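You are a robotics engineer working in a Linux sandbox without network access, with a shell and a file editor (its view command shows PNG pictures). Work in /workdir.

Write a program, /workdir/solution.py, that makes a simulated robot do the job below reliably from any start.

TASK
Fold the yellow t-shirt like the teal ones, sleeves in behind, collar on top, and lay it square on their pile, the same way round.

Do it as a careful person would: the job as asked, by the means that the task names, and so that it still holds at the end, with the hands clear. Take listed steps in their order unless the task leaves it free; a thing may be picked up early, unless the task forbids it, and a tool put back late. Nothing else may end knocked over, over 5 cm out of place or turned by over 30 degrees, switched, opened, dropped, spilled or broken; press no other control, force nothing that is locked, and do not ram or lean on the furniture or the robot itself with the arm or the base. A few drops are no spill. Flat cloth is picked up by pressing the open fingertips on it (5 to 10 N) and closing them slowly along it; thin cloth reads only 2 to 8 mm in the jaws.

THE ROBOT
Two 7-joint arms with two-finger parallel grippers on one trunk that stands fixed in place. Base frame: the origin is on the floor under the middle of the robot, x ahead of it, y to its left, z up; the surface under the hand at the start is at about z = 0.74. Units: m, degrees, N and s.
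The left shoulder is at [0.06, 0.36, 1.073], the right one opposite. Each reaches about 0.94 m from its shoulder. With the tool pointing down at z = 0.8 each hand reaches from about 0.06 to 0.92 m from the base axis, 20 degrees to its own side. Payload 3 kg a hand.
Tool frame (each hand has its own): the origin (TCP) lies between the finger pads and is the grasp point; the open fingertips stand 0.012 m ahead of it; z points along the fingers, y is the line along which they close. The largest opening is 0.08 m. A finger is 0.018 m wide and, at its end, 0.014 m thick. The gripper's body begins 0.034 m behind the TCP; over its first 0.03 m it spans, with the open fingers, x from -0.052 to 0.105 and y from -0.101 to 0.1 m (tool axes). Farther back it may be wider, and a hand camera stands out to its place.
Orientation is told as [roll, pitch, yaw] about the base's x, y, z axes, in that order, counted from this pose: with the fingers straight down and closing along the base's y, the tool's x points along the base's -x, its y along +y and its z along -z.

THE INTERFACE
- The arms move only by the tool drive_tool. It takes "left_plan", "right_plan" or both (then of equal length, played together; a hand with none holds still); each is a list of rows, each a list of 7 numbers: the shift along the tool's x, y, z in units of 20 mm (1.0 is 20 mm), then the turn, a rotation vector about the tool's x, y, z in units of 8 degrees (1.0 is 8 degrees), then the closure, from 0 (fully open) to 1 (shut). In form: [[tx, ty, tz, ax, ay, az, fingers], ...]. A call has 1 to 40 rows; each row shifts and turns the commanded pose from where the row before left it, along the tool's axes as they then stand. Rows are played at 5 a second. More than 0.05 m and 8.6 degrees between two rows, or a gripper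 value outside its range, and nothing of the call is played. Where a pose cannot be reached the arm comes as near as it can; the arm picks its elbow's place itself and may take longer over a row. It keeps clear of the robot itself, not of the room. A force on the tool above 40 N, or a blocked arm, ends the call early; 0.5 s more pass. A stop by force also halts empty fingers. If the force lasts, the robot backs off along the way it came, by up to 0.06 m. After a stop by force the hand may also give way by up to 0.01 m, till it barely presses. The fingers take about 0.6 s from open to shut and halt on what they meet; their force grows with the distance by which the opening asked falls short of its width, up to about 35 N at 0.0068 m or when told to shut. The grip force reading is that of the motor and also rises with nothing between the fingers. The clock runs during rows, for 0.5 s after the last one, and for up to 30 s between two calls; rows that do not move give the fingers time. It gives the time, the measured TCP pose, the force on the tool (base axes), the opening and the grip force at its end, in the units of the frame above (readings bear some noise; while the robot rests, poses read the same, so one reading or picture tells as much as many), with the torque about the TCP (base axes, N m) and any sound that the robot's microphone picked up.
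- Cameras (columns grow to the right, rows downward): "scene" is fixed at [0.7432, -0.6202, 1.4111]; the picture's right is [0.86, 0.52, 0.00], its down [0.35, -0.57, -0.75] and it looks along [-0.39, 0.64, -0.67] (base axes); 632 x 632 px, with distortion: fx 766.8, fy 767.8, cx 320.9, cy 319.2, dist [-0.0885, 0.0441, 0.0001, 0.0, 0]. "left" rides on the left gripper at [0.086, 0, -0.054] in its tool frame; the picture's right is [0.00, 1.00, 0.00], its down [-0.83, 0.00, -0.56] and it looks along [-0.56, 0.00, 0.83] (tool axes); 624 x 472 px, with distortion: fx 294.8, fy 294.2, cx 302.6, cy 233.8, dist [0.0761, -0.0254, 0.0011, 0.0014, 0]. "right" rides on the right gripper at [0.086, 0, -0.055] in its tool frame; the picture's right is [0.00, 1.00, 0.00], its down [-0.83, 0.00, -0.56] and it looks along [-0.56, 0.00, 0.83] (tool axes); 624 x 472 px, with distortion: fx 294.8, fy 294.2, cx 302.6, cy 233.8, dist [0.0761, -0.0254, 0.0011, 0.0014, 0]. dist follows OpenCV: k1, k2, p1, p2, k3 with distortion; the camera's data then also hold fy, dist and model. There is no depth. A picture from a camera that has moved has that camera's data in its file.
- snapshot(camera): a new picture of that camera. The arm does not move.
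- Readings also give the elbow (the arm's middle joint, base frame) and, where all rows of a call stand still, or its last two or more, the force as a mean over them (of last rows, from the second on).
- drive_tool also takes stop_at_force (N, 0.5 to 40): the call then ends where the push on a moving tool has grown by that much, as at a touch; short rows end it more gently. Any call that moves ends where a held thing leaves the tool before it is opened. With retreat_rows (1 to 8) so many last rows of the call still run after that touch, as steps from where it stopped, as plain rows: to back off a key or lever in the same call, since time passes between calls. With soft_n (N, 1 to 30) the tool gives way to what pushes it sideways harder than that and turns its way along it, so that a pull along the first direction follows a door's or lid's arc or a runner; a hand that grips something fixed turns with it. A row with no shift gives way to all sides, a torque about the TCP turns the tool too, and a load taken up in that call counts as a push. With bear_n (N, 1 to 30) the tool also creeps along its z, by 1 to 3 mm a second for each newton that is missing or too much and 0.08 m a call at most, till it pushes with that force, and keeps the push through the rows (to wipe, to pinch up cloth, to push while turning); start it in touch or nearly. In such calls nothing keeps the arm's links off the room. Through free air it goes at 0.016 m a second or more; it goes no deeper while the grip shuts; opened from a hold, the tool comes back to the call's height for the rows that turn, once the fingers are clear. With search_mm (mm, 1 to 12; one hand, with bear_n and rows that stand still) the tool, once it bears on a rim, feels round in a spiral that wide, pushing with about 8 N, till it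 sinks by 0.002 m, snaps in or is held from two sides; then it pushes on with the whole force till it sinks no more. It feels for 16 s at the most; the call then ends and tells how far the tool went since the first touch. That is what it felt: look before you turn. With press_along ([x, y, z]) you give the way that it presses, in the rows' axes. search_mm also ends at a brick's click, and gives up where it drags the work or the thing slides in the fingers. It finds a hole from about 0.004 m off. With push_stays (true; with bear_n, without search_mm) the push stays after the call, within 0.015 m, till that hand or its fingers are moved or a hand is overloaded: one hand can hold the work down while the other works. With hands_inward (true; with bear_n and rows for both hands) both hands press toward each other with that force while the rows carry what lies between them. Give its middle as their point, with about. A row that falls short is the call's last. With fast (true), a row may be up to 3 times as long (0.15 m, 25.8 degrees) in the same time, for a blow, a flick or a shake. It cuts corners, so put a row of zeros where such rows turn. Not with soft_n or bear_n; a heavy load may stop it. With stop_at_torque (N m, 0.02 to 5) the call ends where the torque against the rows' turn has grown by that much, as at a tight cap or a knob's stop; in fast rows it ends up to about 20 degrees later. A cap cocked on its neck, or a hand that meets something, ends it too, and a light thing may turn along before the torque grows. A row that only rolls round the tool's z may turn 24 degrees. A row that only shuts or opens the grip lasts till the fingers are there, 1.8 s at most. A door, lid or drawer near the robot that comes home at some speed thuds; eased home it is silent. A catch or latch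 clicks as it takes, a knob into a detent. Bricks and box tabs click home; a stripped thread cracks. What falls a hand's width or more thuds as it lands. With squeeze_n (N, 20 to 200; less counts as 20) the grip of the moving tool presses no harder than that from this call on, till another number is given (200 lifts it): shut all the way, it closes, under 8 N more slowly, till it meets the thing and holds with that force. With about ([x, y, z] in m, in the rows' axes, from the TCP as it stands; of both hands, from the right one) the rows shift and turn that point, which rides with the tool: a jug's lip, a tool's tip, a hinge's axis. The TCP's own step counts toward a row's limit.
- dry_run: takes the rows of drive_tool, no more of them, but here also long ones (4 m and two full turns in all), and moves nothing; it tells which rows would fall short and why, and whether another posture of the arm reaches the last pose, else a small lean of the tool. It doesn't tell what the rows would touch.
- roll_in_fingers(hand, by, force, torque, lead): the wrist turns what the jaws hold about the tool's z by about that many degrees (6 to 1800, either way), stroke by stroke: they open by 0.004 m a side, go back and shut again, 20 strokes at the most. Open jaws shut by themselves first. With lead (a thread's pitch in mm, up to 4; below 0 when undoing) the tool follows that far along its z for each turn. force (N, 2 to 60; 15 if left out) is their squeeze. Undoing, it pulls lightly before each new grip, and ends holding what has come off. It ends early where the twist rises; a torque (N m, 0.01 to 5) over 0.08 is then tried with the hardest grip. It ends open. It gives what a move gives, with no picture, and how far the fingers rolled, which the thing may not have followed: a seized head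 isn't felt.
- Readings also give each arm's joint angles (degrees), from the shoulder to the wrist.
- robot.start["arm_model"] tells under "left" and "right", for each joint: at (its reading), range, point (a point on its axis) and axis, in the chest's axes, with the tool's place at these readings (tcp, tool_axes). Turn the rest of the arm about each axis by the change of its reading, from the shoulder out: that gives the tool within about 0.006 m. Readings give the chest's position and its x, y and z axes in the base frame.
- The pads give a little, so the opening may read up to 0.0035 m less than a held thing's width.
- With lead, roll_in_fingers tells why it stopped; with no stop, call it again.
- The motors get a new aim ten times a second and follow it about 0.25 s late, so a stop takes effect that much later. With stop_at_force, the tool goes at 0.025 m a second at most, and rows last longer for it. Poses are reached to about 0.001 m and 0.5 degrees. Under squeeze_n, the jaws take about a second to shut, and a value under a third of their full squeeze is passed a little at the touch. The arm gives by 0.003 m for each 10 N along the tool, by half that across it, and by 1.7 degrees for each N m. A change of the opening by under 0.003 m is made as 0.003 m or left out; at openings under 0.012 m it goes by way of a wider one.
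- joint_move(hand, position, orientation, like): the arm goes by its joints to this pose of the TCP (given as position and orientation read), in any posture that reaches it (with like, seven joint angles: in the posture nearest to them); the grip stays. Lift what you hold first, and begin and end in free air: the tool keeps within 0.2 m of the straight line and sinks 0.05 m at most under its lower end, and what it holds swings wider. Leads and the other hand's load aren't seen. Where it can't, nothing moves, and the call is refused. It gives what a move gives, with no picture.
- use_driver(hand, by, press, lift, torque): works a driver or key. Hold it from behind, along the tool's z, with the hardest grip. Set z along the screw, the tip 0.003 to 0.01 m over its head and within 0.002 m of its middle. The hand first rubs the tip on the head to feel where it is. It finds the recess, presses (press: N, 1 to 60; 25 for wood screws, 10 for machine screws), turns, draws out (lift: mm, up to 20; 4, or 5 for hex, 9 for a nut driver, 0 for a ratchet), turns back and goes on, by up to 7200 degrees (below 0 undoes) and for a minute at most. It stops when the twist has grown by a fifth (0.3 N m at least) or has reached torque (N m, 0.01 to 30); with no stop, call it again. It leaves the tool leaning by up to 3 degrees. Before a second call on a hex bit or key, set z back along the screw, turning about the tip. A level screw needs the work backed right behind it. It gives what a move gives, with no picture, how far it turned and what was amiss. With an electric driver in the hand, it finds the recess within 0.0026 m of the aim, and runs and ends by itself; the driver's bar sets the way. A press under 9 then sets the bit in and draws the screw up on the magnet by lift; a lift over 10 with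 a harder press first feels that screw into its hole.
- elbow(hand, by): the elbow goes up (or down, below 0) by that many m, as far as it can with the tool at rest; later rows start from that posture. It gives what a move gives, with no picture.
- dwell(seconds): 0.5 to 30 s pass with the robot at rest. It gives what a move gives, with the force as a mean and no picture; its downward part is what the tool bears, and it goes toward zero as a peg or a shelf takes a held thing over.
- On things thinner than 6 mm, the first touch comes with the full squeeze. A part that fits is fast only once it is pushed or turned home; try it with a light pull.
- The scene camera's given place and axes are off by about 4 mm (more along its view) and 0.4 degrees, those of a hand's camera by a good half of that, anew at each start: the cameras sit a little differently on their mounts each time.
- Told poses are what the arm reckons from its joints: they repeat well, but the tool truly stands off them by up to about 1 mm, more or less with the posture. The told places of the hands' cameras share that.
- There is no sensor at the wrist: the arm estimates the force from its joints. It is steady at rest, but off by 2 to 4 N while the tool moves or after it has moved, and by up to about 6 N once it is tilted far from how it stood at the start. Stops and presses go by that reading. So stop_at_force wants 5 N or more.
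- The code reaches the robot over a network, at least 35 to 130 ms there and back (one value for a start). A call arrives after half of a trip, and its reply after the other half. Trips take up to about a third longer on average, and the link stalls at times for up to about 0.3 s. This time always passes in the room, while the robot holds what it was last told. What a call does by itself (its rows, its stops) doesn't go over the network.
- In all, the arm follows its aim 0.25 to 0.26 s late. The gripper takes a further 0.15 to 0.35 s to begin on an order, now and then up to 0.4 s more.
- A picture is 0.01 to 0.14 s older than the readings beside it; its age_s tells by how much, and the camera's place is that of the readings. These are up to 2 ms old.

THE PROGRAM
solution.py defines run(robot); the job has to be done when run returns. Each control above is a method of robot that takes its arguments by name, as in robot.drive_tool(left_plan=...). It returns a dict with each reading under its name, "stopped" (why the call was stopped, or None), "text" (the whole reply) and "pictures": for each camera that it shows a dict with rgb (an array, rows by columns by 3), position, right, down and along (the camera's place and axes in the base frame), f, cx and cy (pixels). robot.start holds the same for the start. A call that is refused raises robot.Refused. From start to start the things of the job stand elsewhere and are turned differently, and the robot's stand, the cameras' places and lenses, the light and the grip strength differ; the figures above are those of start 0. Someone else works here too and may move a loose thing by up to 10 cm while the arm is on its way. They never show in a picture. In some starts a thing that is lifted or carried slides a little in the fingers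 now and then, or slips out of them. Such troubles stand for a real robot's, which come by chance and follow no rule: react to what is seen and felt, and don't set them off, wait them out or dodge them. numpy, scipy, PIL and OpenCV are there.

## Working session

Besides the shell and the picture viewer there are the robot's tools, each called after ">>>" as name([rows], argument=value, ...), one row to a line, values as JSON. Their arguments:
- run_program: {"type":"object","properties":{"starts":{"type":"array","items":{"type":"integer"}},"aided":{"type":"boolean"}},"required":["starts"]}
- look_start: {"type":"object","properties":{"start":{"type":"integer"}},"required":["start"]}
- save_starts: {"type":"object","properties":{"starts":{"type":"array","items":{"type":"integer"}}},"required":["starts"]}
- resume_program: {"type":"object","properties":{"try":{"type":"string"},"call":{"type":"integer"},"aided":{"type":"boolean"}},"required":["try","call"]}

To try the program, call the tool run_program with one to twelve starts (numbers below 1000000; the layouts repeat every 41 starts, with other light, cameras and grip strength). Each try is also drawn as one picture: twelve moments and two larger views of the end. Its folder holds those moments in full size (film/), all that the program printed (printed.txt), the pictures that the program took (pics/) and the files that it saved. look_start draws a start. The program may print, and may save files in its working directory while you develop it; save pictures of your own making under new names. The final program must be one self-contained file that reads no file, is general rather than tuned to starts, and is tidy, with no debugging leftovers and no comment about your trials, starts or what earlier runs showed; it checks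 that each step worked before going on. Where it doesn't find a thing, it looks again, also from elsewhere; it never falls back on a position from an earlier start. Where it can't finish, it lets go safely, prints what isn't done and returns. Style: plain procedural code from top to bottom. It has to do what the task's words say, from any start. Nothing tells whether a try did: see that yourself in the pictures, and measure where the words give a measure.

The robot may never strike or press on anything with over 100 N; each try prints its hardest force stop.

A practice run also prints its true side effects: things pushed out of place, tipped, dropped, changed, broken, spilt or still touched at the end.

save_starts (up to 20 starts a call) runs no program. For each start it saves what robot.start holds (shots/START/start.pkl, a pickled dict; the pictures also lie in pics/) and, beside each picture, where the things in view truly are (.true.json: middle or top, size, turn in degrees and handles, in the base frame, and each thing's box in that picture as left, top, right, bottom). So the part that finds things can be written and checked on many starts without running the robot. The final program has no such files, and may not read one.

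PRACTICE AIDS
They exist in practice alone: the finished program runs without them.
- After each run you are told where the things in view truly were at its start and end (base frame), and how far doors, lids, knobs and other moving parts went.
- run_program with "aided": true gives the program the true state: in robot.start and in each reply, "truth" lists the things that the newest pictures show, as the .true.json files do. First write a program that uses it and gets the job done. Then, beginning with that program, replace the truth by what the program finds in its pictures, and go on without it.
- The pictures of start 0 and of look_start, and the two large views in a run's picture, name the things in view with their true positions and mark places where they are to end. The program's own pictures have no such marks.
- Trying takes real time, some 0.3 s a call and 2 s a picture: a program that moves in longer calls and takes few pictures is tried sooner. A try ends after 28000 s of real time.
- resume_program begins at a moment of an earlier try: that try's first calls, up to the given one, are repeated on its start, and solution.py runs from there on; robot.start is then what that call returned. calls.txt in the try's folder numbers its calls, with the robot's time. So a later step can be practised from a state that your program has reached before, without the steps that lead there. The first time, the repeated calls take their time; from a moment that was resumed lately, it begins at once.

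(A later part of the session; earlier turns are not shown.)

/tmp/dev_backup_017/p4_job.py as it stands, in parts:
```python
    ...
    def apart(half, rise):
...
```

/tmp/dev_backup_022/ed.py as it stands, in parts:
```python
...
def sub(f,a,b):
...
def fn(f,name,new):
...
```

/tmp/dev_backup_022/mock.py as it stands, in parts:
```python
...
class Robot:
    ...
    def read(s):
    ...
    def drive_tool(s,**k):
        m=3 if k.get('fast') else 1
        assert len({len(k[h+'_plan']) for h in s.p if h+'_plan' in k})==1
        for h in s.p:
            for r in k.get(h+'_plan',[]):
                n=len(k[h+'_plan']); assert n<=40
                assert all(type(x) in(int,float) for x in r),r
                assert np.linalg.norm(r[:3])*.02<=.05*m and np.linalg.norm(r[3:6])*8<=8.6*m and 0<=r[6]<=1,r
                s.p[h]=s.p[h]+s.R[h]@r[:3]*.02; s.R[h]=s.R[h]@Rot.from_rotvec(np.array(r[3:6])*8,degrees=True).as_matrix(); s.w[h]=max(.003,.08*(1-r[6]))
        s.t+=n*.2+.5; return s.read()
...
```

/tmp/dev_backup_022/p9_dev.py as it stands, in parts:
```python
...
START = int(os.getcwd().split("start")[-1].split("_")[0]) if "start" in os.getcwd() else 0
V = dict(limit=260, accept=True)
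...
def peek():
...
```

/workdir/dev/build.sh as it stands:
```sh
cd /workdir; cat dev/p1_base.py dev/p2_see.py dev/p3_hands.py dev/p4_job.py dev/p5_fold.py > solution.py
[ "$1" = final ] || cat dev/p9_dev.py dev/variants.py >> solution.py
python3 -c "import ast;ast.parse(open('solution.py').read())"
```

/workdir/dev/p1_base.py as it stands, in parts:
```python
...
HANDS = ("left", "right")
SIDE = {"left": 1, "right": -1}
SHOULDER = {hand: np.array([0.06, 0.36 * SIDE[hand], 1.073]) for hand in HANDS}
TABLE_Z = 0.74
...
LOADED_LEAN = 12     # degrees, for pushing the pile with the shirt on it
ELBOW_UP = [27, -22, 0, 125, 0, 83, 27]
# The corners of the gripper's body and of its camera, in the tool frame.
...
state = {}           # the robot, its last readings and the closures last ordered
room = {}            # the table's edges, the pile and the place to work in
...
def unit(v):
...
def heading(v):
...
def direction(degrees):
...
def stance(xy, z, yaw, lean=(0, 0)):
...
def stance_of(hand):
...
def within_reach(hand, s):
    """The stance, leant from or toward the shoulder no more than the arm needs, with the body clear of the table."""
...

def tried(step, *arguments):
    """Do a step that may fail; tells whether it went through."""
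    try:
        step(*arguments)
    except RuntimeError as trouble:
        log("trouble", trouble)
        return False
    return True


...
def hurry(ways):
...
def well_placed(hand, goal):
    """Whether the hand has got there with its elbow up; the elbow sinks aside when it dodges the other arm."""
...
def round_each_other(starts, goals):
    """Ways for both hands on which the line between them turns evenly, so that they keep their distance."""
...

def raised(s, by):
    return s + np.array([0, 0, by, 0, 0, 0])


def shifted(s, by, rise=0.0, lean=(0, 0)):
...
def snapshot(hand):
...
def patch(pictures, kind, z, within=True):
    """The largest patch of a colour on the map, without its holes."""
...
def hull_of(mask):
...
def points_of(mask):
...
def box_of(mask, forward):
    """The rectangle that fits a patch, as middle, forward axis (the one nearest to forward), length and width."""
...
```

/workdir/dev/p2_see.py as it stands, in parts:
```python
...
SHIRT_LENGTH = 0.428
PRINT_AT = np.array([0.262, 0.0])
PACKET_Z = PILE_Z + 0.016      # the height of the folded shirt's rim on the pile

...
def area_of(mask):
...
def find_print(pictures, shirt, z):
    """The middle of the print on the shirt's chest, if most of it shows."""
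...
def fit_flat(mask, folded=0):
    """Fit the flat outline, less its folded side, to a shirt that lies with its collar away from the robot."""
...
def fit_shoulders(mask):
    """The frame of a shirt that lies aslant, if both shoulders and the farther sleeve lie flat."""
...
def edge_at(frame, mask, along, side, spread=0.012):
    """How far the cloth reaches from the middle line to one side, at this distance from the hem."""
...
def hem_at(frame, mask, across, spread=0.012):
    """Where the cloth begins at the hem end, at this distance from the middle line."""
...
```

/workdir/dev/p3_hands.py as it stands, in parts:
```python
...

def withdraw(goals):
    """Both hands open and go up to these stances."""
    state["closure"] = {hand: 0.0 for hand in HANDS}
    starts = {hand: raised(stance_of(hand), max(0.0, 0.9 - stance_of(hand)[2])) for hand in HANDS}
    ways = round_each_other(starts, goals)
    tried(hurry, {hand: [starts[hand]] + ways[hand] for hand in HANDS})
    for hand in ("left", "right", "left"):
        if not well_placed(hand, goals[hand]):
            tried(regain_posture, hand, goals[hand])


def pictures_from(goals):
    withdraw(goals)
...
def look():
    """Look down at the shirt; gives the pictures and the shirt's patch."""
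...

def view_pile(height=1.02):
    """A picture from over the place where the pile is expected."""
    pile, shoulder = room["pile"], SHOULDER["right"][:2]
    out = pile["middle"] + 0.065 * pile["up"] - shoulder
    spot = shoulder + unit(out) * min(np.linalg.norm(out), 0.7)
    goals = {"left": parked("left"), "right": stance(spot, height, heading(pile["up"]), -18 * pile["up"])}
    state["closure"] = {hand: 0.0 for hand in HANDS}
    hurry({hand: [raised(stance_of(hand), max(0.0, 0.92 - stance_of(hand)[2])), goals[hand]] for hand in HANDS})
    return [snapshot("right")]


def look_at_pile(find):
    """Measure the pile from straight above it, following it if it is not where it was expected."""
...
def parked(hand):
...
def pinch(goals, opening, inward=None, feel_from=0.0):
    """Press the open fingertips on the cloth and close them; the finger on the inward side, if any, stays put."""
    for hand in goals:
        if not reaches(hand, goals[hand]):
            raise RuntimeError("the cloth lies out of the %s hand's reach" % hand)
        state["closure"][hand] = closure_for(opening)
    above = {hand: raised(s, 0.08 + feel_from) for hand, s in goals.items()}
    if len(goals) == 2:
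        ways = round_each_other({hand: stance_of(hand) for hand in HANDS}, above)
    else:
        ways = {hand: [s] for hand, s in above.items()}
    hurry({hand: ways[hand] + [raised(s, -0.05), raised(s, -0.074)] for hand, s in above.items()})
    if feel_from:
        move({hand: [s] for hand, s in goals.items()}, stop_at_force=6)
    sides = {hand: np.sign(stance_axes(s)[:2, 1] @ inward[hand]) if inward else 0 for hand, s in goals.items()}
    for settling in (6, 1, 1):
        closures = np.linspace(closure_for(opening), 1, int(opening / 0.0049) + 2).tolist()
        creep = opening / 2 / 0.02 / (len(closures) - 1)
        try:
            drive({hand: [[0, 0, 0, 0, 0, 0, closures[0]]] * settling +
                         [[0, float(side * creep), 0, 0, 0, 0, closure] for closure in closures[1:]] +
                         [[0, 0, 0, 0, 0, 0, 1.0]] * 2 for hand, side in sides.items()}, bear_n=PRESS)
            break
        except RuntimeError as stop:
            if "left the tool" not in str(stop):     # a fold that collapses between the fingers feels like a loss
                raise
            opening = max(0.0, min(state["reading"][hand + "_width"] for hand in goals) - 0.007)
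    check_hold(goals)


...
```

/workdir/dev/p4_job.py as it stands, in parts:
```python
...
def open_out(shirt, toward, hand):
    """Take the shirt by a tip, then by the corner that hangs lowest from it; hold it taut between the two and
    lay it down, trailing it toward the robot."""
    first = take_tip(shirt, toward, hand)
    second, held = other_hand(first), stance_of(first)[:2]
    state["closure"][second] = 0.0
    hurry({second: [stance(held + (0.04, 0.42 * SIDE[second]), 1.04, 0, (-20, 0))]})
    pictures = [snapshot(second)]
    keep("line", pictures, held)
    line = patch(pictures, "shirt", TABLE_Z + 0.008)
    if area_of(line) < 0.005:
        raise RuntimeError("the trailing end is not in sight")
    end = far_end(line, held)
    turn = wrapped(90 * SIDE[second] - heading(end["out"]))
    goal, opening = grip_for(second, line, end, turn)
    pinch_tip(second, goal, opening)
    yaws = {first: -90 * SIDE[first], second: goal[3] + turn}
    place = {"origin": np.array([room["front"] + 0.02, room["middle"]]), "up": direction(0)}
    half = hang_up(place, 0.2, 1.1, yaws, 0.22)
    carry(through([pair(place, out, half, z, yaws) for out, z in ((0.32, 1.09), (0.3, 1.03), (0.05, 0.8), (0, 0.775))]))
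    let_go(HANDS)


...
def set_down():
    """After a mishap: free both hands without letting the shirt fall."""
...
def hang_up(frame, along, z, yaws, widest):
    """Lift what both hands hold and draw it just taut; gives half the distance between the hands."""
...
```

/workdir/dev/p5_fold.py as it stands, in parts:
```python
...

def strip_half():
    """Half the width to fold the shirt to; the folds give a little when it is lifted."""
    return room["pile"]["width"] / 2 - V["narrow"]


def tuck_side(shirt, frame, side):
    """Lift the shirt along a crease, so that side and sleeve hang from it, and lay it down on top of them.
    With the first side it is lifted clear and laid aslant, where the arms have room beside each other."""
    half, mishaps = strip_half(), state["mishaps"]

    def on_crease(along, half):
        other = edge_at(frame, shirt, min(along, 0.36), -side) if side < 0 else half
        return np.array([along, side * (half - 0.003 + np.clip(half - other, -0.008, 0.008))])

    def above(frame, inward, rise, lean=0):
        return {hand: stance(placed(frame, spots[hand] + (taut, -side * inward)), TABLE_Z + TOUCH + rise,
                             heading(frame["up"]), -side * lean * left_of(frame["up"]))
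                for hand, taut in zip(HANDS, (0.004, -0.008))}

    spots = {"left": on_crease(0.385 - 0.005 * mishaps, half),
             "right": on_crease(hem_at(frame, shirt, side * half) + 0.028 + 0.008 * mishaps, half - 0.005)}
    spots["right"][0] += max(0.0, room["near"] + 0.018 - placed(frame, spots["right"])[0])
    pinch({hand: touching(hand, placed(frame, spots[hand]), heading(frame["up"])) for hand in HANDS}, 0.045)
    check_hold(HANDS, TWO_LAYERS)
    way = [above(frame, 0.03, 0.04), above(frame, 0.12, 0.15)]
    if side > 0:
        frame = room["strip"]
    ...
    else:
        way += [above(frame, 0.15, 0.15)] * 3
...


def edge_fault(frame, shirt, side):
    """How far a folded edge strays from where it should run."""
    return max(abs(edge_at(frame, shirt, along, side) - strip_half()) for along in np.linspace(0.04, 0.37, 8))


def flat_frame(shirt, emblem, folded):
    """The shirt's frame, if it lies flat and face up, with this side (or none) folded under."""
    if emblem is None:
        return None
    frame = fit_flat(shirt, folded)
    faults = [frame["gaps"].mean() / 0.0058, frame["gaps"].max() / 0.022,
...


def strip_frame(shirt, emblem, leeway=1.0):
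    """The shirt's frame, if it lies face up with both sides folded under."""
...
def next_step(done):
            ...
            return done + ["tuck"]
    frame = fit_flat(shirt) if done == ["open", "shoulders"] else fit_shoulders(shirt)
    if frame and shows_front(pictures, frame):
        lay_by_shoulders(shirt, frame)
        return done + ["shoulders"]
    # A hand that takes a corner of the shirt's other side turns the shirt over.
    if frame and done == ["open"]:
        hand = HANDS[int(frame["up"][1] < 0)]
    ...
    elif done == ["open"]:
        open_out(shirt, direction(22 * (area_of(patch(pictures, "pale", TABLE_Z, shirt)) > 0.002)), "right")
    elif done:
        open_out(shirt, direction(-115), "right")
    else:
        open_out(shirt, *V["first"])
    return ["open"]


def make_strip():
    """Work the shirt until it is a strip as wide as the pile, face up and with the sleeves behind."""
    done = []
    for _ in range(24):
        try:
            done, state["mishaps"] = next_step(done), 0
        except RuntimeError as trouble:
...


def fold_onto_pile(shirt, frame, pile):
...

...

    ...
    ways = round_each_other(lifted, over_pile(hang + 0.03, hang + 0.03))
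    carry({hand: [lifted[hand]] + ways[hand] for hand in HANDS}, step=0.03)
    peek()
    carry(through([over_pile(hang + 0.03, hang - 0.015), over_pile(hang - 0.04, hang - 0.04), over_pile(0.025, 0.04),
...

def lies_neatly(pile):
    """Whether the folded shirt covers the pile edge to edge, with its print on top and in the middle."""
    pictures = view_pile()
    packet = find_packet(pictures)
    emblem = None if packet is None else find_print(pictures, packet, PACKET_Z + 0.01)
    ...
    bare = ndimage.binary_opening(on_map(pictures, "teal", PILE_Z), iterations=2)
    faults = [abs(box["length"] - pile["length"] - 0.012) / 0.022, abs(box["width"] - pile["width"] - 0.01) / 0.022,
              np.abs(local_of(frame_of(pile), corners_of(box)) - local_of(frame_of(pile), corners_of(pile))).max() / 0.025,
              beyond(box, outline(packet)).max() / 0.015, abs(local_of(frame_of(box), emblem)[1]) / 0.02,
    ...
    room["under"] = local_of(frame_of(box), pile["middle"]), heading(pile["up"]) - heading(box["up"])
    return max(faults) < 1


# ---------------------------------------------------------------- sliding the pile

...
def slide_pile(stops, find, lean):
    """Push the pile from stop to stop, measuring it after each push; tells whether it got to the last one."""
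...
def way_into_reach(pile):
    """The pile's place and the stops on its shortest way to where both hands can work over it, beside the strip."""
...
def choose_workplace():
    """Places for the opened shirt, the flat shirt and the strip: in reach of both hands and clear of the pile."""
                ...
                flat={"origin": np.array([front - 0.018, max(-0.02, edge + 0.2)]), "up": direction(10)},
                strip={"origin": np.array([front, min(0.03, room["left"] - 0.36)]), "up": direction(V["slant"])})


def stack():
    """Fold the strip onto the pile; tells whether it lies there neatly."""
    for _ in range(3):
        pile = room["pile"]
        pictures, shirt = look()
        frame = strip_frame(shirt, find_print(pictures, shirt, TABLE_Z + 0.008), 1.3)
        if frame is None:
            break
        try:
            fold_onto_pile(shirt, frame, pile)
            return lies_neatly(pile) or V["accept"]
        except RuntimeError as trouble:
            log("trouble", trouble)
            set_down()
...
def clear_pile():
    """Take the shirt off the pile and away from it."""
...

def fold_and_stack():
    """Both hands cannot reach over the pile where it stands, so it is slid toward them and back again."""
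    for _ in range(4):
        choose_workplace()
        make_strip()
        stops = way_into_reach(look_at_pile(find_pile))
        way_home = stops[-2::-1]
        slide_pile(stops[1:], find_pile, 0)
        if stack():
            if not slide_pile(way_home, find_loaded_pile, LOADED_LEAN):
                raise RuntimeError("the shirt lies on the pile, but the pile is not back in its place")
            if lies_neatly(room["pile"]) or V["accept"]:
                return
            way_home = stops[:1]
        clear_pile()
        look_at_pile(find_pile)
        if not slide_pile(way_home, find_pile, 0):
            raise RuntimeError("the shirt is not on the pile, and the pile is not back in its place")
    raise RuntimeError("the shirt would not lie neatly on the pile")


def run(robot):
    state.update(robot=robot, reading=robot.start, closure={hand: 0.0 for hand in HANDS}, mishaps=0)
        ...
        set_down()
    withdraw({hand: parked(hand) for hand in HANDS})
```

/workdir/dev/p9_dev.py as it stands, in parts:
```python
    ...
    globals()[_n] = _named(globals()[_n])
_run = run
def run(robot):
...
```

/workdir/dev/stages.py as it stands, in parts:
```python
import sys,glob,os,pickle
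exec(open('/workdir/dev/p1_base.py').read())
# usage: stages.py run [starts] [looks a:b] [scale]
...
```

View /workdir/dev/o.png

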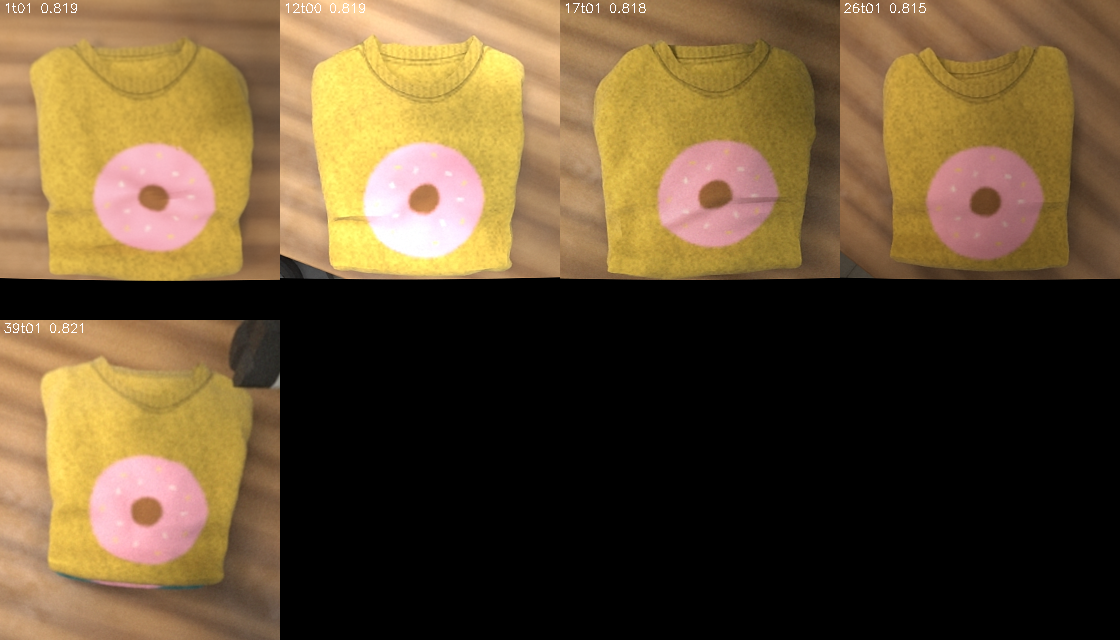

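```bash
cd /workdir; cp -r dev /tmp/dev_backup_024; cat > /tmp/e.py <<'EOF'
exec(open('/workdir/dev/ed.py').read())
fn('p5_fold.py','strip_half','''
def strip_half(along):
    """Half the width to fold the shirt to; the folds give when it is lifted, most of all at the shoulders."""
    return room["pile"]["width"] / 2 - 0.002 - V["taper"] * along / SHIRT_LENGTH
''')
sub('p5_fold.py','''    half, mishaps = strip_half(), state["mishaps"]

    def on_crease(along, half):
        other = edge_at(frame, shirt, min(along, 0.36), -side) if side < 0 else half
        return np.array([along, side * (half - 0.003 + np.clip(half - other, -0.008, 0.008))])
''','''    def on_crease(along, bulge):
        half = strip_half(along)
        other = edge_at(frame, shirt, min(along, 0.36), -side) if side < 0 else half
        return np.array([along, side * (half - bulge + np.clip(half - other, -0.006, 0.006))])
''')
sub('p5_fold.py','''    spots = {"left": on_crease(0.385 - 0.005 * mishaps, half),
             "right": on_crease(hem_at(frame, shirt, side * half) + 0.028 + 0.008 * mishaps, half - 0.005)}
''','''    hem = hem_at(frame, shirt, side * strip_half(0))
    spots = {"left": on_crease(0.385 - 0.005 * state["mishaps"], 0.003),
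             "right": on_crease(hem + 0.028 + 0.008 * state["mishaps"], 0.01)}
''')
sub('p5_fold.py','side) - strip_half()) for along','side) - strip_half(along)) for along')
sub('p5_fold.py','''    frame = fit_flat(shirt) if done == ["open", "shoulders"] else fit_shoulders(shirt)
''','''    frame = fit_shoulders(shirt) if done in ([], ["open"]) else None
''')
sub('p1_base.py','''def raised(s, by):''','''def apart(stances):
    """The stances of both hands, drawn far enough from each other for the hands to turn."""
    gap = (stances["left"] - stances["right"])[:2]
    by = unit(gap) * max(0.0, 0.3 - np.linalg.norm(gap)) / 2
    return {hand: shifted(stances[hand], SIDE[hand] * by) for hand in HANDS}


def raised(s, by):''')
sub('p3_hands.py','''        ways = round_each_other({hand: stance_of(hand) for hand in HANDS}, above)
    else:
        ways = {hand: [s] for hand, s in above.items()}
    hurry({hand: ways[hand] + [raised(s, -0.05), raised(s, -0.074)] for hand, s in above.items()})
''','''        ways = round_each_other({hand: stance_of(hand) for hand in HANDS}, apart(above))
    else:
        ways = {hand: [] for hand in goals}
    hurry({hand: ways[hand] + [s, raised(s, -0.05), raised(s, -0.074)] for hand, s in above.items()})
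''')
EOF
python3 /tmp/e.py; python3 dev/stages.py 024 19,30,15,10 1:8 0.0035 7
```

```text
(no output)
```

View /workdir/dev/o.png

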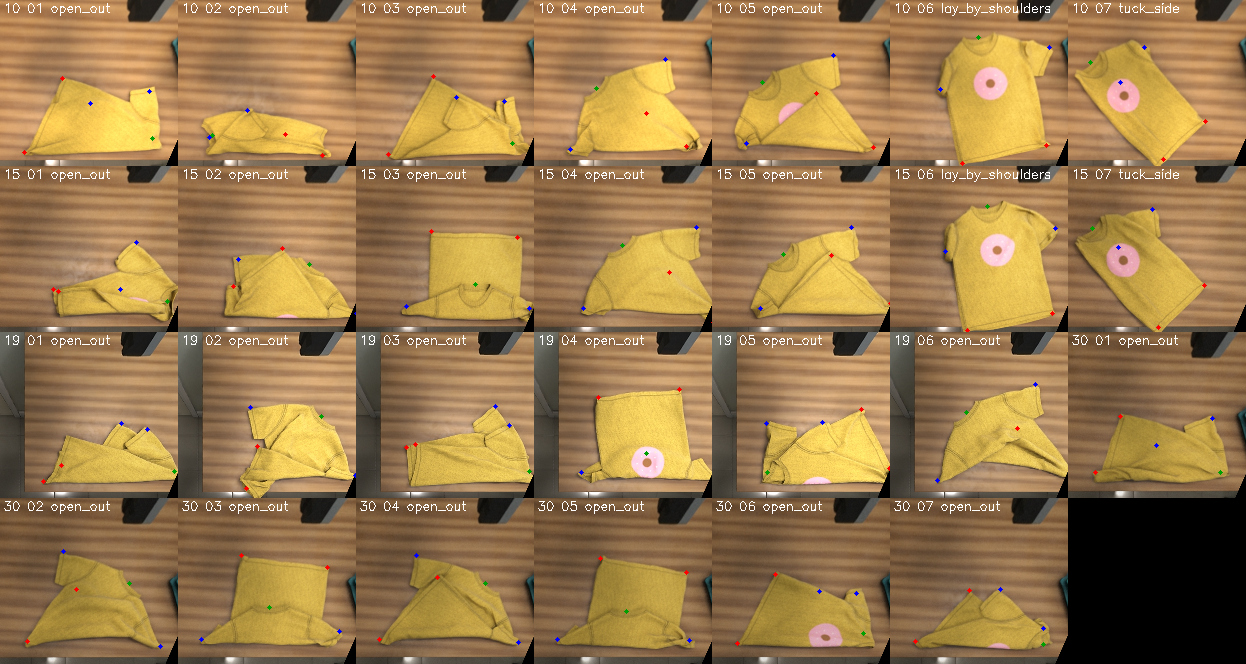

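```bash
cd /workdir; cat > /tmp/e.py <<'EOF'
exec(open('/workdir/dev/ed.py').read())
sub('p5_fold.py','''        open_out(shirt, direction(22 * (area_of(patch(pictures, "pale", TABLE_Z, shirt)) > 0.002)), "right")
''','''        pale = patch(pictures, "pale", TABLE_Z, hull_of(shirt))
        if area_of(pale) > 0.002:
            open_out(shirt, direction(22), HANDS[int(points_of(pale)[:, 1].mean() > room["middle"] - 0.05)])
        else:
            open_out(shirt, direction(-15), "right")
''')
sub('p5_fold.py','''    # A hand that takes a corner of the shirt's other side turns the shirt over.
''','''    # The shirt comes to lie face up if a corner of the wearer's left side is in the right hand, or the reverse.
''')
sub('p5_fold.py','open_out(shirt, *V["first"])','open_out(shirt, direction(90), "right")')
sub('p5_fold.py','direction(V["slant"])','direction(40)')
sub('p4_job.py','np.array([room["front"] + 0.02, room["middle"]])','np.array([room["front"] - 0.01, room["middle"]])')
sub('p4_job.py','''hang_up(place, 0.2, 1.1, yaws, 0.22)''','''hang_up(place, 0.23, 1.1, yaws, 0.22)''')
sub('p5_fold.py','''    for _ in range(24):
        try:
            done,''','''    while time_left() > 0:
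        try:
            done,''')
sub('p1_base.py','''ELBOW_UP =''','''PATIENCE = 1700      # s, after which no new attempt at folding is begun
ELBOW_UP =''')
sub('p1_base.py','''def tried(step''','''def time_left():
    return state["robot"].start["time_s"] + PATIENCE - state["reading"]["time_s"]


def tried(step''')
fn('p3_hands.py','withdraw','''
def withdraw(goals):
    """Both hands open and go up to these stances."""
    state["closure"] = {hand: 0.0 for hand in HANDS}
    starts = {hand: raised(stance_of(hand), max(0.0, 0.9 - stance_of(hand)[2])) for hand in HANDS}
    clear = apart(starts)
    ways = round_each_other(clear, goals)
    tried(hurry, {hand: [clear[hand]] + ways[hand] for hand in HANDS})
    for hand in ("left", "right", "left"):
        if not well_placed(hand, goals[hand]):
            tried(regain_posture, hand, within_reach(hand, goals[hand]))
''')
fn('p3_hands.py','view_pile','''
def view_pile(height=1.02):
    """A picture from over the place where the pile is expected, or from as near to it as the hand gets."""
    pile, shoulder = room["pile"], SHOULDER["right"][:2]
    out = pile["middle"] + 0.065 * pile["up"] - shoulder
    short = unit(out) * max(0.0, np.linalg.norm(out) - 0.7)
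    withdraw({"left": parked("left"),
              "right": stance(shoulder + out - short, height, heading(pile["up"]), 150 * short - 18 * pile["up"])})
    return [snapshot("right")]
''')
sub('p2_see.py','PILE_Z + 0.016 ','PILE_Z + 0.023 ')
sub('p5_fold.py','''for hand in HANDS}, step=0.03)
    peek()''','''for hand in HANDS}, step=V["step"])
    peek()''')
sub('p5_fold.py','''    faults = [abs(box["length"] - pile["length"] - 0.012) / 0.022, abs(box["width"] - pile["width"] - 0.01) / 0.022,
''','''    faults = [abs(box["length"] - pile["length"] - 0.005) / 0.022, abs(box["width"] - pile["width"] - 0.003) / 0.022,
''')
fn('p5_fold.py','stack','''
def stack():
    """Fold the strip onto the pile; tells whether it got there."""
    for _ in range(3):
        pictures, shirt = look()
        frame = strip_frame(shirt, find_print(pictures, shirt, TABLE_Z + 0.008), 1.3)
        if frame is None:
            break
        if tried(fold_onto_pile, shirt, frame, room["pile"]):
            return True
        set_down()
    return False
''')
fn('p5_fold.py','fold_and_stack','''
def fold_and_stack():
    """Both hands cannot reach over the pile where it stands, so it is slid toward them and back again.
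    A shirt that does not lie neatly is taken off and folded anew, as long as there is time."""
    while True:
        choose_workplace()
        make_strip()
        stops = way_into_reach(look_at_pile(find_pile))
        way_home = stops[-2::-1]
        slide_pile(stops[1:], find_pile, 0)
        fault = packet_fault() if stack() else np.inf
        if fault < (1 if time_left() > 500 else 3):
            break
        clear_pile()
        look_at_pile(find_pile)
        if not slide_pile(way_home, find_pile, 0):
            raise RuntimeError("the shirt is not on the pile, and the pile is not back in its place")
    if not slide_pile(way_home, find_loaded_pile, LOADED_LEAN):
        raise RuntimeError("the shirt lies on the pile, but the pile is not back in its place")
    if packet_fault() > 1.1:
        raise RuntimeError("the shirt lies on the pile, but not neatly")
''')
sub('p5_fold.py','''def lies_neatly(pile):
    """Whether the folded shirt covers the pile edge to edge, with its print on top and in the middle."""
    pictures = view_pile()
''','''def packet_fault():
    """Under 1 if the folded shirt covers the pile edge to edge, with its print on top and in the middle."""
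    pile, pictures = room["pile"], view_pile()
''')
sub('p5_fold.py','''    if emblem is None:
        return False
    box = box_of(packet''','''    if emblem is None:
        return np.inf
    box = box_of(packet''')
sub('p5_fold.py','''    return max(faults) < 1


# ---''','''    return max(faults)


# ---''')
sub('p9_dev.py','''_run = run''','''_fault = packet_fault
def packet_fault():
    fault = _fault()
    if V.get("reject") and state["reading"]["time_s"] < V["reject"]:
        V["reject"] = 0
        return 9
    return fault
_run = run''')
EOF
python3 /tmp/e.py; cat > dev/variants.py <<'EOF'
STARTS=[1,12,27,39,30,28,7,15,17,26,19,31]; K=STARTS.index(START) if START in STARTS else 0
V.update(limit=520, long=0.014, taper=(0.008,0.012)[K%2], step=(0.03,0.048)[K//2%2], reject=270)
EOF
sh dev/build.sh; python3 dev/mock.py 12 006_start11/{survey,l0} 016_start28/l01 022_start17/{l02,l03,l04,l05} | grep -E "==|trouble|packet|END|LIMIT|done|Error|flat|strip" | cut -c1-150 | head -60
```

```text
LIMIT
4.3 == open_out
38.0 strip [ 5.368  0.531 15.044  7.641] 0.3924
38.0 flat 1 [0.991 1.182 0.406 8.253 9.385] [ 0.267 -0.007]
38.0 flat 0 [2.835 4.033 3.295 5.962 0.   ] [0.236 0.053]
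38.0 == lay_by_shoulders
54.3 strip [0.068 0.34  6.867 5.985] 0.3095
54.3 flat 1 [0.555 0.449 0.151 0.163 6.034] [0.262 0.002]
54.3 flat 0 [0.605 0.495 0.236 0.06  0.   ] [0.263 0.004]
54.3 == tuck_side
71.6 strip [0.262 2.198 2.551 5.35 ] 0.2432
71.6 flat 1 [0.425 0.25  0.3   0.412 0.462] [0.263 0.005]
71.6 == tuck_side
85.5 strip [0.208 0.195 0.85  0.779] 0.1734
87.0 == push_pile
96.4 == push_pile
105.8 == push_pile
115.2 == push_pile
126.1 strip [0.208 0.195 0.85  0.779] 0.1734
126.1 == fold_onto_pile
132.7 trouble the left hand has not got the cloth
132.7 == set_down
136.4 strip [0.208 0.195 0.85  0.779] 0.1734
136.4 == fold_onto_pile
143.0 trouble the left hand has not got the cloth
143.0 == set_down
146.7 strip [0.208 0.195 0.85  0.779] 0.1734
146.7 == fold_onto_pile
153.3 trouble the left hand has not got the cloth
153.3 == set_down
155.1 == clear_pile
160.9 strip [0.208 0.195 0.85  0.779] 0.1734
162.4 == push_pile
171.8 == push_pile
181.2 == push_pile
190.6 == push_pile
201.5 strip [0.208 0.195 0.85  0.779] 0.1734
201.5 == fold_onto_pile
208.1 trouble the left hand has not got the cloth
208.1 == set_down
211.8 strip [0.208 0.195 0.85  0.779] 0.1734
211.8 == fold_onto_pile
218.4 trouble the left hand has not got the cloth
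218.4 == set_down
222.1 strip [0.208 0.195 0.85  0.779] 0.1734
222.1 == fold_onto_pile
228.7 trouble the left hand has not got the cloth
228.7 == set_down
230.5 == clear_pile
236.3 strip [0.208 0.195 0.85  0.779] 0.1734
237.8 == push_pile
247.2 == push_pile
256.6 == push_pile
266.0 == push_pile
276.9 strip [0.208 0.195 0.85  0.779] 0.1734
276.9 == fold_onto_pile
283.5 trouble the left hand has not got the cloth
283.5 == set_down
287.2 strip [0.208 0.195 0.85  0.779] 0.1734
287.2 == fold_onto_pile
```

```bash
cd /workdir; sed -i 's/max(.003,.08/max(.006,.08/' dev/mock.py; python3 dev/mock.py 12 006_start11/{survey,l0} 016_start28/l01 024_start30/{l03,l06} 022_start17/{l02,l03,l04,l05} | grep -E "==|trouble|packet|END|LIMIT|done|Error" | cut -c1-150 | head -24
```

```text
LIMIT
4.3 == open_out
38.0 == open_out
70.4 == lay_by_shoulders
86.7 == tuck_side
104.0 == tuck_side
119.4 == push_pile
128.8 == push_pile
138.2 == push_pile
147.6 == push_pile
158.5 == fold_onto_pile
182.5 == clear_pile
189.4 == push_pile
198.8 == push_pile
208.2 == push_pile
217.6 == push_pile
228.5 == fold_onto_pile
252.5 == clear_pile
259.4 == push_pile
268.8 == push_pile
278.2 == push_pile
287.6 == push_pile
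298.5 == fold_onto_pile
322.5 == clear_pile
```

>>> run_program(starts=[1,12,27,39,30,28,7,15,17,26,19,31], aided=true)

```text
start 1: the program ran to its end; ended at 522 s after 375 calls; force stops 0; side effects: none; picture: runs/025_start1/film.png
truly, at the start (base frame, m): yellow t-shirt middle [0.674, 0.009, 0.766], its own corners (two of the hem, then the upper outer ends) [[0.691, 0.002, 0.741], [0.661, 0.061, 0.741], [0.642, 0.099, 0.745], [0.735, -0.068, 0.741]], the middle of its top edge [0.682, 0.124, 0.741], 24% lying open; folded t-shirt middle [0.685, -0.34, 0.771], turned -89.0 degrees; folded t-shirt middle [0.695, -0.337, 0.75], turned -92.0 degrees
truly, at the end (base frame, m): yellow t-shirt middle [0.695, 0.013, 0.745], its own corners (two of the hem, then the upper outer ends) [[0.447, 0.117, 0.751], [0.509, -0.188, 0.747], [0.821, -0.173, 0.741], [0.708, 0.2, 0.752]], the middle of its top edge [0.886, 0.055, 0.742], 90% lying open
LIMIT

start 12: the program ran to its end; ended at 484 s after 280 calls; force stops 0; side effects: none; picture: runs/025_start12/film.png
truly, at the start (base frame, m): yellow t-shirt middle [0.746, -0.176, 0.766], its own corners (two of the hem, then the upper outer ends) [[0.765, -0.18, 0.741], [0.723, -0.127, 0.741], [0.697, -0.094, 0.745], [0.822, -0.24, 0.741]], the middle of its top edge [0.731, -0.062, 0.741], 24% lying open; folded t-shirt middle [0.672, -0.52, 0.771], turned -72.0 degrees; folded t-shirt middle [0.681, -0.509, 0.75], turned -75.0 degrees
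truly, at the end (base frame, m): yellow t-shirt middle [0.668, -0.521, 0.795], its own corners (two of the hem, then the upper outer ends) [[0.731, -0.433, 0.786], [0.773, -0.563, 0.786], [0.73, -0.487, 0.789], [0.714, -0.505, 0.8]], the middle of its top edge [0.781, -0.496, 0.783], 30% lying open
The t-shirt lies folded on the pile.

start 27: the program ran to its end; ended at 427 s after 260 calls; force stops 0; side effects: none; picture: runs/025_start27/film.png
truly, at the start (base frame, m): yellow t-shirt middle [0.677, -0.015, 0.766], its own corners (two of the hem, then the upper outer ends) [[0.692, -0.027, 0.741], [0.675, 0.038, 0.741], [0.663, 0.079, 0.745], [0.721, -0.104, 0.741]], the middle of its top edge [0.707, 0.096, 0.741], 24% lying open; folded t-shirt middle [0.724, -0.351, 0.771], turned -111.0 degrees; folded t-shirt middle [0.734, -0.348, 0.75], turned -113.0 degrees
truly, at the end (base frame, m): yellow t-shirt middle [0.725, -0.351, 0.795], its own corners (two of the hem, then the upper outer ends) [[0.801, -0.325, 0.789], [0.798, -0.422, 0.788], [0.788, -0.325, 0.804], [0.795, -0.324, 0.807]], the middle of its top edge [0.831, -0.399, 0.77], 29% lying open
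The t-shirt lies folded on the pile.

start 39: the program ran to its end; ended at 372 s after 223 calls; force stops 0; side effects: none; picture: runs/025_start39/film.png
truly, at the start (base frame, m): yellow t-shirt middle [0.709, -0.059, 0.766], its own corners (two of the hem, then the upper outer ends) [[0.725, -0.069, 0.741], [0.703, -0.006, 0.741], [0.69, 0.034, 0.745], [0.758, -0.145, 0.741]], the middle of its top edge [0.733, 0.053, 0.741], 24% lying open; folded t-shirt middle [0.798, -0.442, 0.771], turned -78.0 degrees; folded t-shirt middle [0.809, -0.43, 0.75], turned -80.0 degrees
truly, at the end (base frame, m): yellow t-shirt middle [0.801, -0.438, 0.796], its own corners (two of the hem, then the upper outer ends) [[0.872, -0.37, 0.789], [0.893, -0.456, 0.787], [0.849, -0.418, 0.796], [0.821, -0.397, 0.815]], the middle of its top edge [0.913, -0.417, 0.782], 27% lying open
The t-shirt lies folded on the pile.

start 30: the program ran to its end; ended at 521 s after 323 calls; force stops 0; side effects: child tee is still touched; picture: runs/025_start30/film.png
truly, at the start (base frame, m): yellow t-shirt middle [0.713, -0.059, 0.766], its own corners (two of the hem, then the upper outer ends) [[0.732, -0.064, 0.741], [0.691, -0.01, 0.741], [0.665, 0.023, 0.745], [0.788, -0.124, 0.741]], the middle of its top edge [0.699, 0.055, 0.741], 24% lying open; folded t-shirt middle [0.651, -0.306, 0.771], turned -75.0 degrees; folded t-shirt middle [0.661, -0.294, 0.75], turned -78.0 degrees
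truly, at the end (base frame, m): yellow t-shirt middle [0.593, 0.081, 0.748], its own corners (two of the hem, then the upper outer ends) [[0.474, -0.168, 0.754], [0.699, 0.034, 0.762], [0.475, 0.323, 0.747], [0.772, -0.036, 0.741]], the middle of its top edge [0.681, 0.212, 0.743], 55% lying open; folded t-shirt middle [0.661, -0.294, 0.75], turned -78.0 degrees; folded t-shirt middle [0.651, -0.306, 0.771], turned -75.0 degrees
LIMIT

start 28: the program ran to its end; ended at 334 s after 200 calls; force stops 1, the hardest at 40 N; side effects: none; picture: runs/025_start28/film.png
truly, at the start (base frame, m): yellow t-shirt middle [0.709, -0.185, 0.766], its own corners (two of the hem, then the upper outer ends) [[0.728, -0.184, 0.741], [0.673, -0.146, 0.741], [0.639, -0.122, 0.745], [0.8, -0.226, 0.741]], the middle of its top edge [0.662, -0.08, 0.741], 24% lying open; folded t-shirt middle [0.585, -0.573, 0.771], turned -116.0 degrees; folded t-shirt middle [0.594, -0.569, 0.75], turned -118.0 degrees
truly, at the end (base frame, m): yellow t-shirt middle [0.586, -0.575, 0.797], its own corners (two of the hem, then the upper outer ends) [[0.679, -0.565, 0.789], [0.658, -0.63, 0.784], [0.631, -0.582, 0.797], [0.613, -0.536, 0.81]], the middle of its top edge [0.689, -0.6, 0.782], 25% lying open; folded t-shirt middle [0.581, -0.57, 0.771], turned -105.0 degrees; folded t-shirt middle [0.587, -0.58, 0.75], turned -105.0 degrees
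The t-shirt lies folded on the pile.

start 7: the program ran to its end; ended at 335 s after 207 calls; force stops 0; side effects: none; picture: runs/025_start7/film.png
truly, at the start (base frame, m): yellow t-shirt middle [0.652, -0.051, 0.766], its own corners (two of the hem, then the upper outer ends) [[0.667, -0.064, 0.741], [0.654, 0.002, 0.741], [0.646, 0.043, 0.745], [0.69, -0.143, 0.741]], the middle of its top edge [0.691, 0.057, 0.741], 24% lying open; folded t-shirt middle [0.663, -0.52, 0.771], turned -61.0 degrees; folded t-shirt middle [0.669, -0.516, 0.75], turned -63.0 degrees
truly, at the end (base frame, m): yellow t-shirt middle [0.654, -0.52, 0.797], its own corners (two of the hem, then the upper outer ends) [[0.704, -0.433, 0.788], [0.74, -0.509, 0.789], [0.686, -0.473, 0.806], [0.655, -0.476, 0.805]], the middle of its top edge [0.75, -0.463, 0.783], 27% lying open; folded t-shirt middle [0.662, -0.516, 0.771], turned -62.0 degrees
The t-shirt lies folded on the pile.

start 15: the program ran to its end; ended at 396 s after 246 calls; force stops 0; side effects: none; picture: runs/025_start15/film.png
truly, at the start (base frame, m): yellow t-shirt middle [0.643, -0.044, 0.766], its own corners (two of the hem, then the upper outer ends) [[0.657, -0.057, 0.741], [0.646, 0.009, 0.741], [0.639, 0.051, 0.745], [0.678, -0.137, 0.741]], the middle of its top edge [0.685, 0.063, 0.741], 24% lying open; folded t-shirt middle [0.623, -0.485, 0.771], turned -57.0 degrees; folded t-shirt middle [0.628, -0.48, 0.75], turned -60.0 degrees
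truly, at the end (base frame, m): yellow t-shirt middle [0.612, -0.488, 0.796], its own corners (two of the hem, then the upper outer ends) [[0.657, -0.388, 0.789], [0.733, -0.498, 0.788], [0.651, -0.459, 0.8], [0.622, -0.442, 0.805]], the middle of its top edge [0.695, -0.439, 0.786], 26% lying open; folded t-shirt middle [0.616, -0.48, 0.771], turned -59.0 degrees; folded t-shirt middle [0.62, -0.485, 0.75], turned -60.0 degrees
The t-shirt lies folded on the pile.

start 17: the program ran to its end; ended at 454 s after 282 calls; force stops 0; side effects: none; picture: runs/025_start17/film.png
truly, at the start (base frame, m): yellow t-shirt middle [0.589, -0.127, 0.766], its own corners (two of the hem, then the upper outer ends) [[0.608, -0.125, 0.741], [0.553, -0.087, 0.741], [0.519, -0.063, 0.745], [0.68, -0.167, 0.741]], the middle of its top edge [0.542, -0.022, 0.741], 24% lying open; folded t-shirt middle [0.652, -0.575, 0.771], turned -73.0 degrees; folded t-shirt middle [0.662, -0.564, 0.75], turned -76.0 degrees
truly, at the end (base frame, m): yellow t-shirt middle [0.655, -0.576, 0.796], its own corners (two of the hem, then the upper outer ends) [[0.711, -0.523, 0.787], [0.748, -0.643, 0.787], [0.706, -0.508, 0.799], [0.703, -0.584, 0.786]], the middle of its top edge [0.771, -0.551, 0.773], 29% lying open; folded t-shirt middle [0.651, -0.571, 0.771], turned -76.0 degrees
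The t-shirt lies folded on the pile.

start 26: the program ran to its end; ended at 449 s after 280 calls; force stops 0; side effects: none; picture: runs/025_start26/film.png
truly, at the start (base frame, m): yellow t-shirt middle [0.574, -0.169, 0.766], its own corners (two of the hem, then the upper outer ends) [[0.593, -0.173, 0.741], [0.551, -0.12, 0.741], [0.525, -0.088, 0.745], [0.65, -0.233, 0.741]], the middle of its top edge [0.559, -0.055, 0.741], 24% lying open; folded t-shirt middle [0.439, -0.517, 0.771], turned -56.0 degrees; folded t-shirt middle [0.444, -0.512, 0.75], turned -59.0 degrees
truly, at the end (base frame, m): yellow t-shirt middle [0.439, -0.527, 0.796], its own corners (two of the hem, then the upper outer ends) [[0.485, -0.45, 0.791], [0.551, -0.514, 0.788], [0.455, -0.475, 0.792], [0.439, -0.502, 0.799]], the middle of its top edge [0.533, -0.466, 0.783], 27% lying open; folded t-shirt middle [0.442, -0.525, 0.771], turned -49.0 degrees; folded t-shirt middle [0.446, -0.528, 0.75], turned -50.0 degrees
The t-shirt lies folded on the pile.

start 19: the program ran to its end; ended at 524 s after 319 calls; force stops 0; side effects: child tee is still touched; picture: runs/025_start19/film.png
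truly, at the start (base frame, m): yellow t-shirt middle [0.584, -0.199, 0.766], its own corners (two of the hem, then the upper outer ends) [[0.602, -0.203, 0.741], [0.56, -0.151, 0.741], [0.533, -0.118, 0.745], [0.66, -0.262, 0.741]], the middle of its top edge [0.567, -0.085, 0.741], 24% lying open; folded t-shirt middle [0.545, -0.658, 0.771], turned -117.0 degrees; folded t-shirt middle [0.553, -0.654, 0.75], turned -120.0 degrees
truly, at the end (base frame, m): yellow t-shirt middle [0.486, -0.089, 0.755], its own corners (two of the hem, then the upper outer ends) [[0.431, 0.105, 0.752], [0.417, -0.019, 0.761], [0.484, -0.268, 0.804], [0.595, 0.094, 0.743]], the middle of its top edge [0.474, -0.114, 0.759], 38% lying open
LIMIT

start 31: the program ran to its end; ended at 523 s after 286 calls; force stops 0; side effects: child tee is still touched; picture: runs/025_start31/film.png
truly, at the start (base frame, m): yellow t-shirt middle [0.617, -0.054, 0.766], its own corners (two of the hem, then the upper outer ends) [[0.632, -0.067, 0.741], [0.619, -0.001, 0.741], [0.611, 0.04, 0.745], [0.655, -0.146, 0.741]], the middle of its top edge [0.656, 0.054, 0.741], 24% lying open; folded t-shirt middle [0.688, -0.358, 0.771], turned -121.0 degrees; folded t-shirt middle [0.696, -0.355, 0.75], turned -124.0 degrees
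truly, at the end (base frame, m): yellow t-shirt middle [0.608, 0.022, 1.01], its own corners (two of the hem, then the upper outer ends) [[0.596, -0.184, 1.085], [0.564, -0.042, 0.942], [0.595, 0.274, 1.084], [0.675, -0.048, 0.835]], the middle of its top edge [0.623, 0.149, 0.909], 21% lying open; folded t-shirt middle [0.688, -0.359, 0.771], turned -118.0 degrees; folded t-shirt middle [0.691, -0.353, 0.75], turned -121.0 degrees
LIMIT
```

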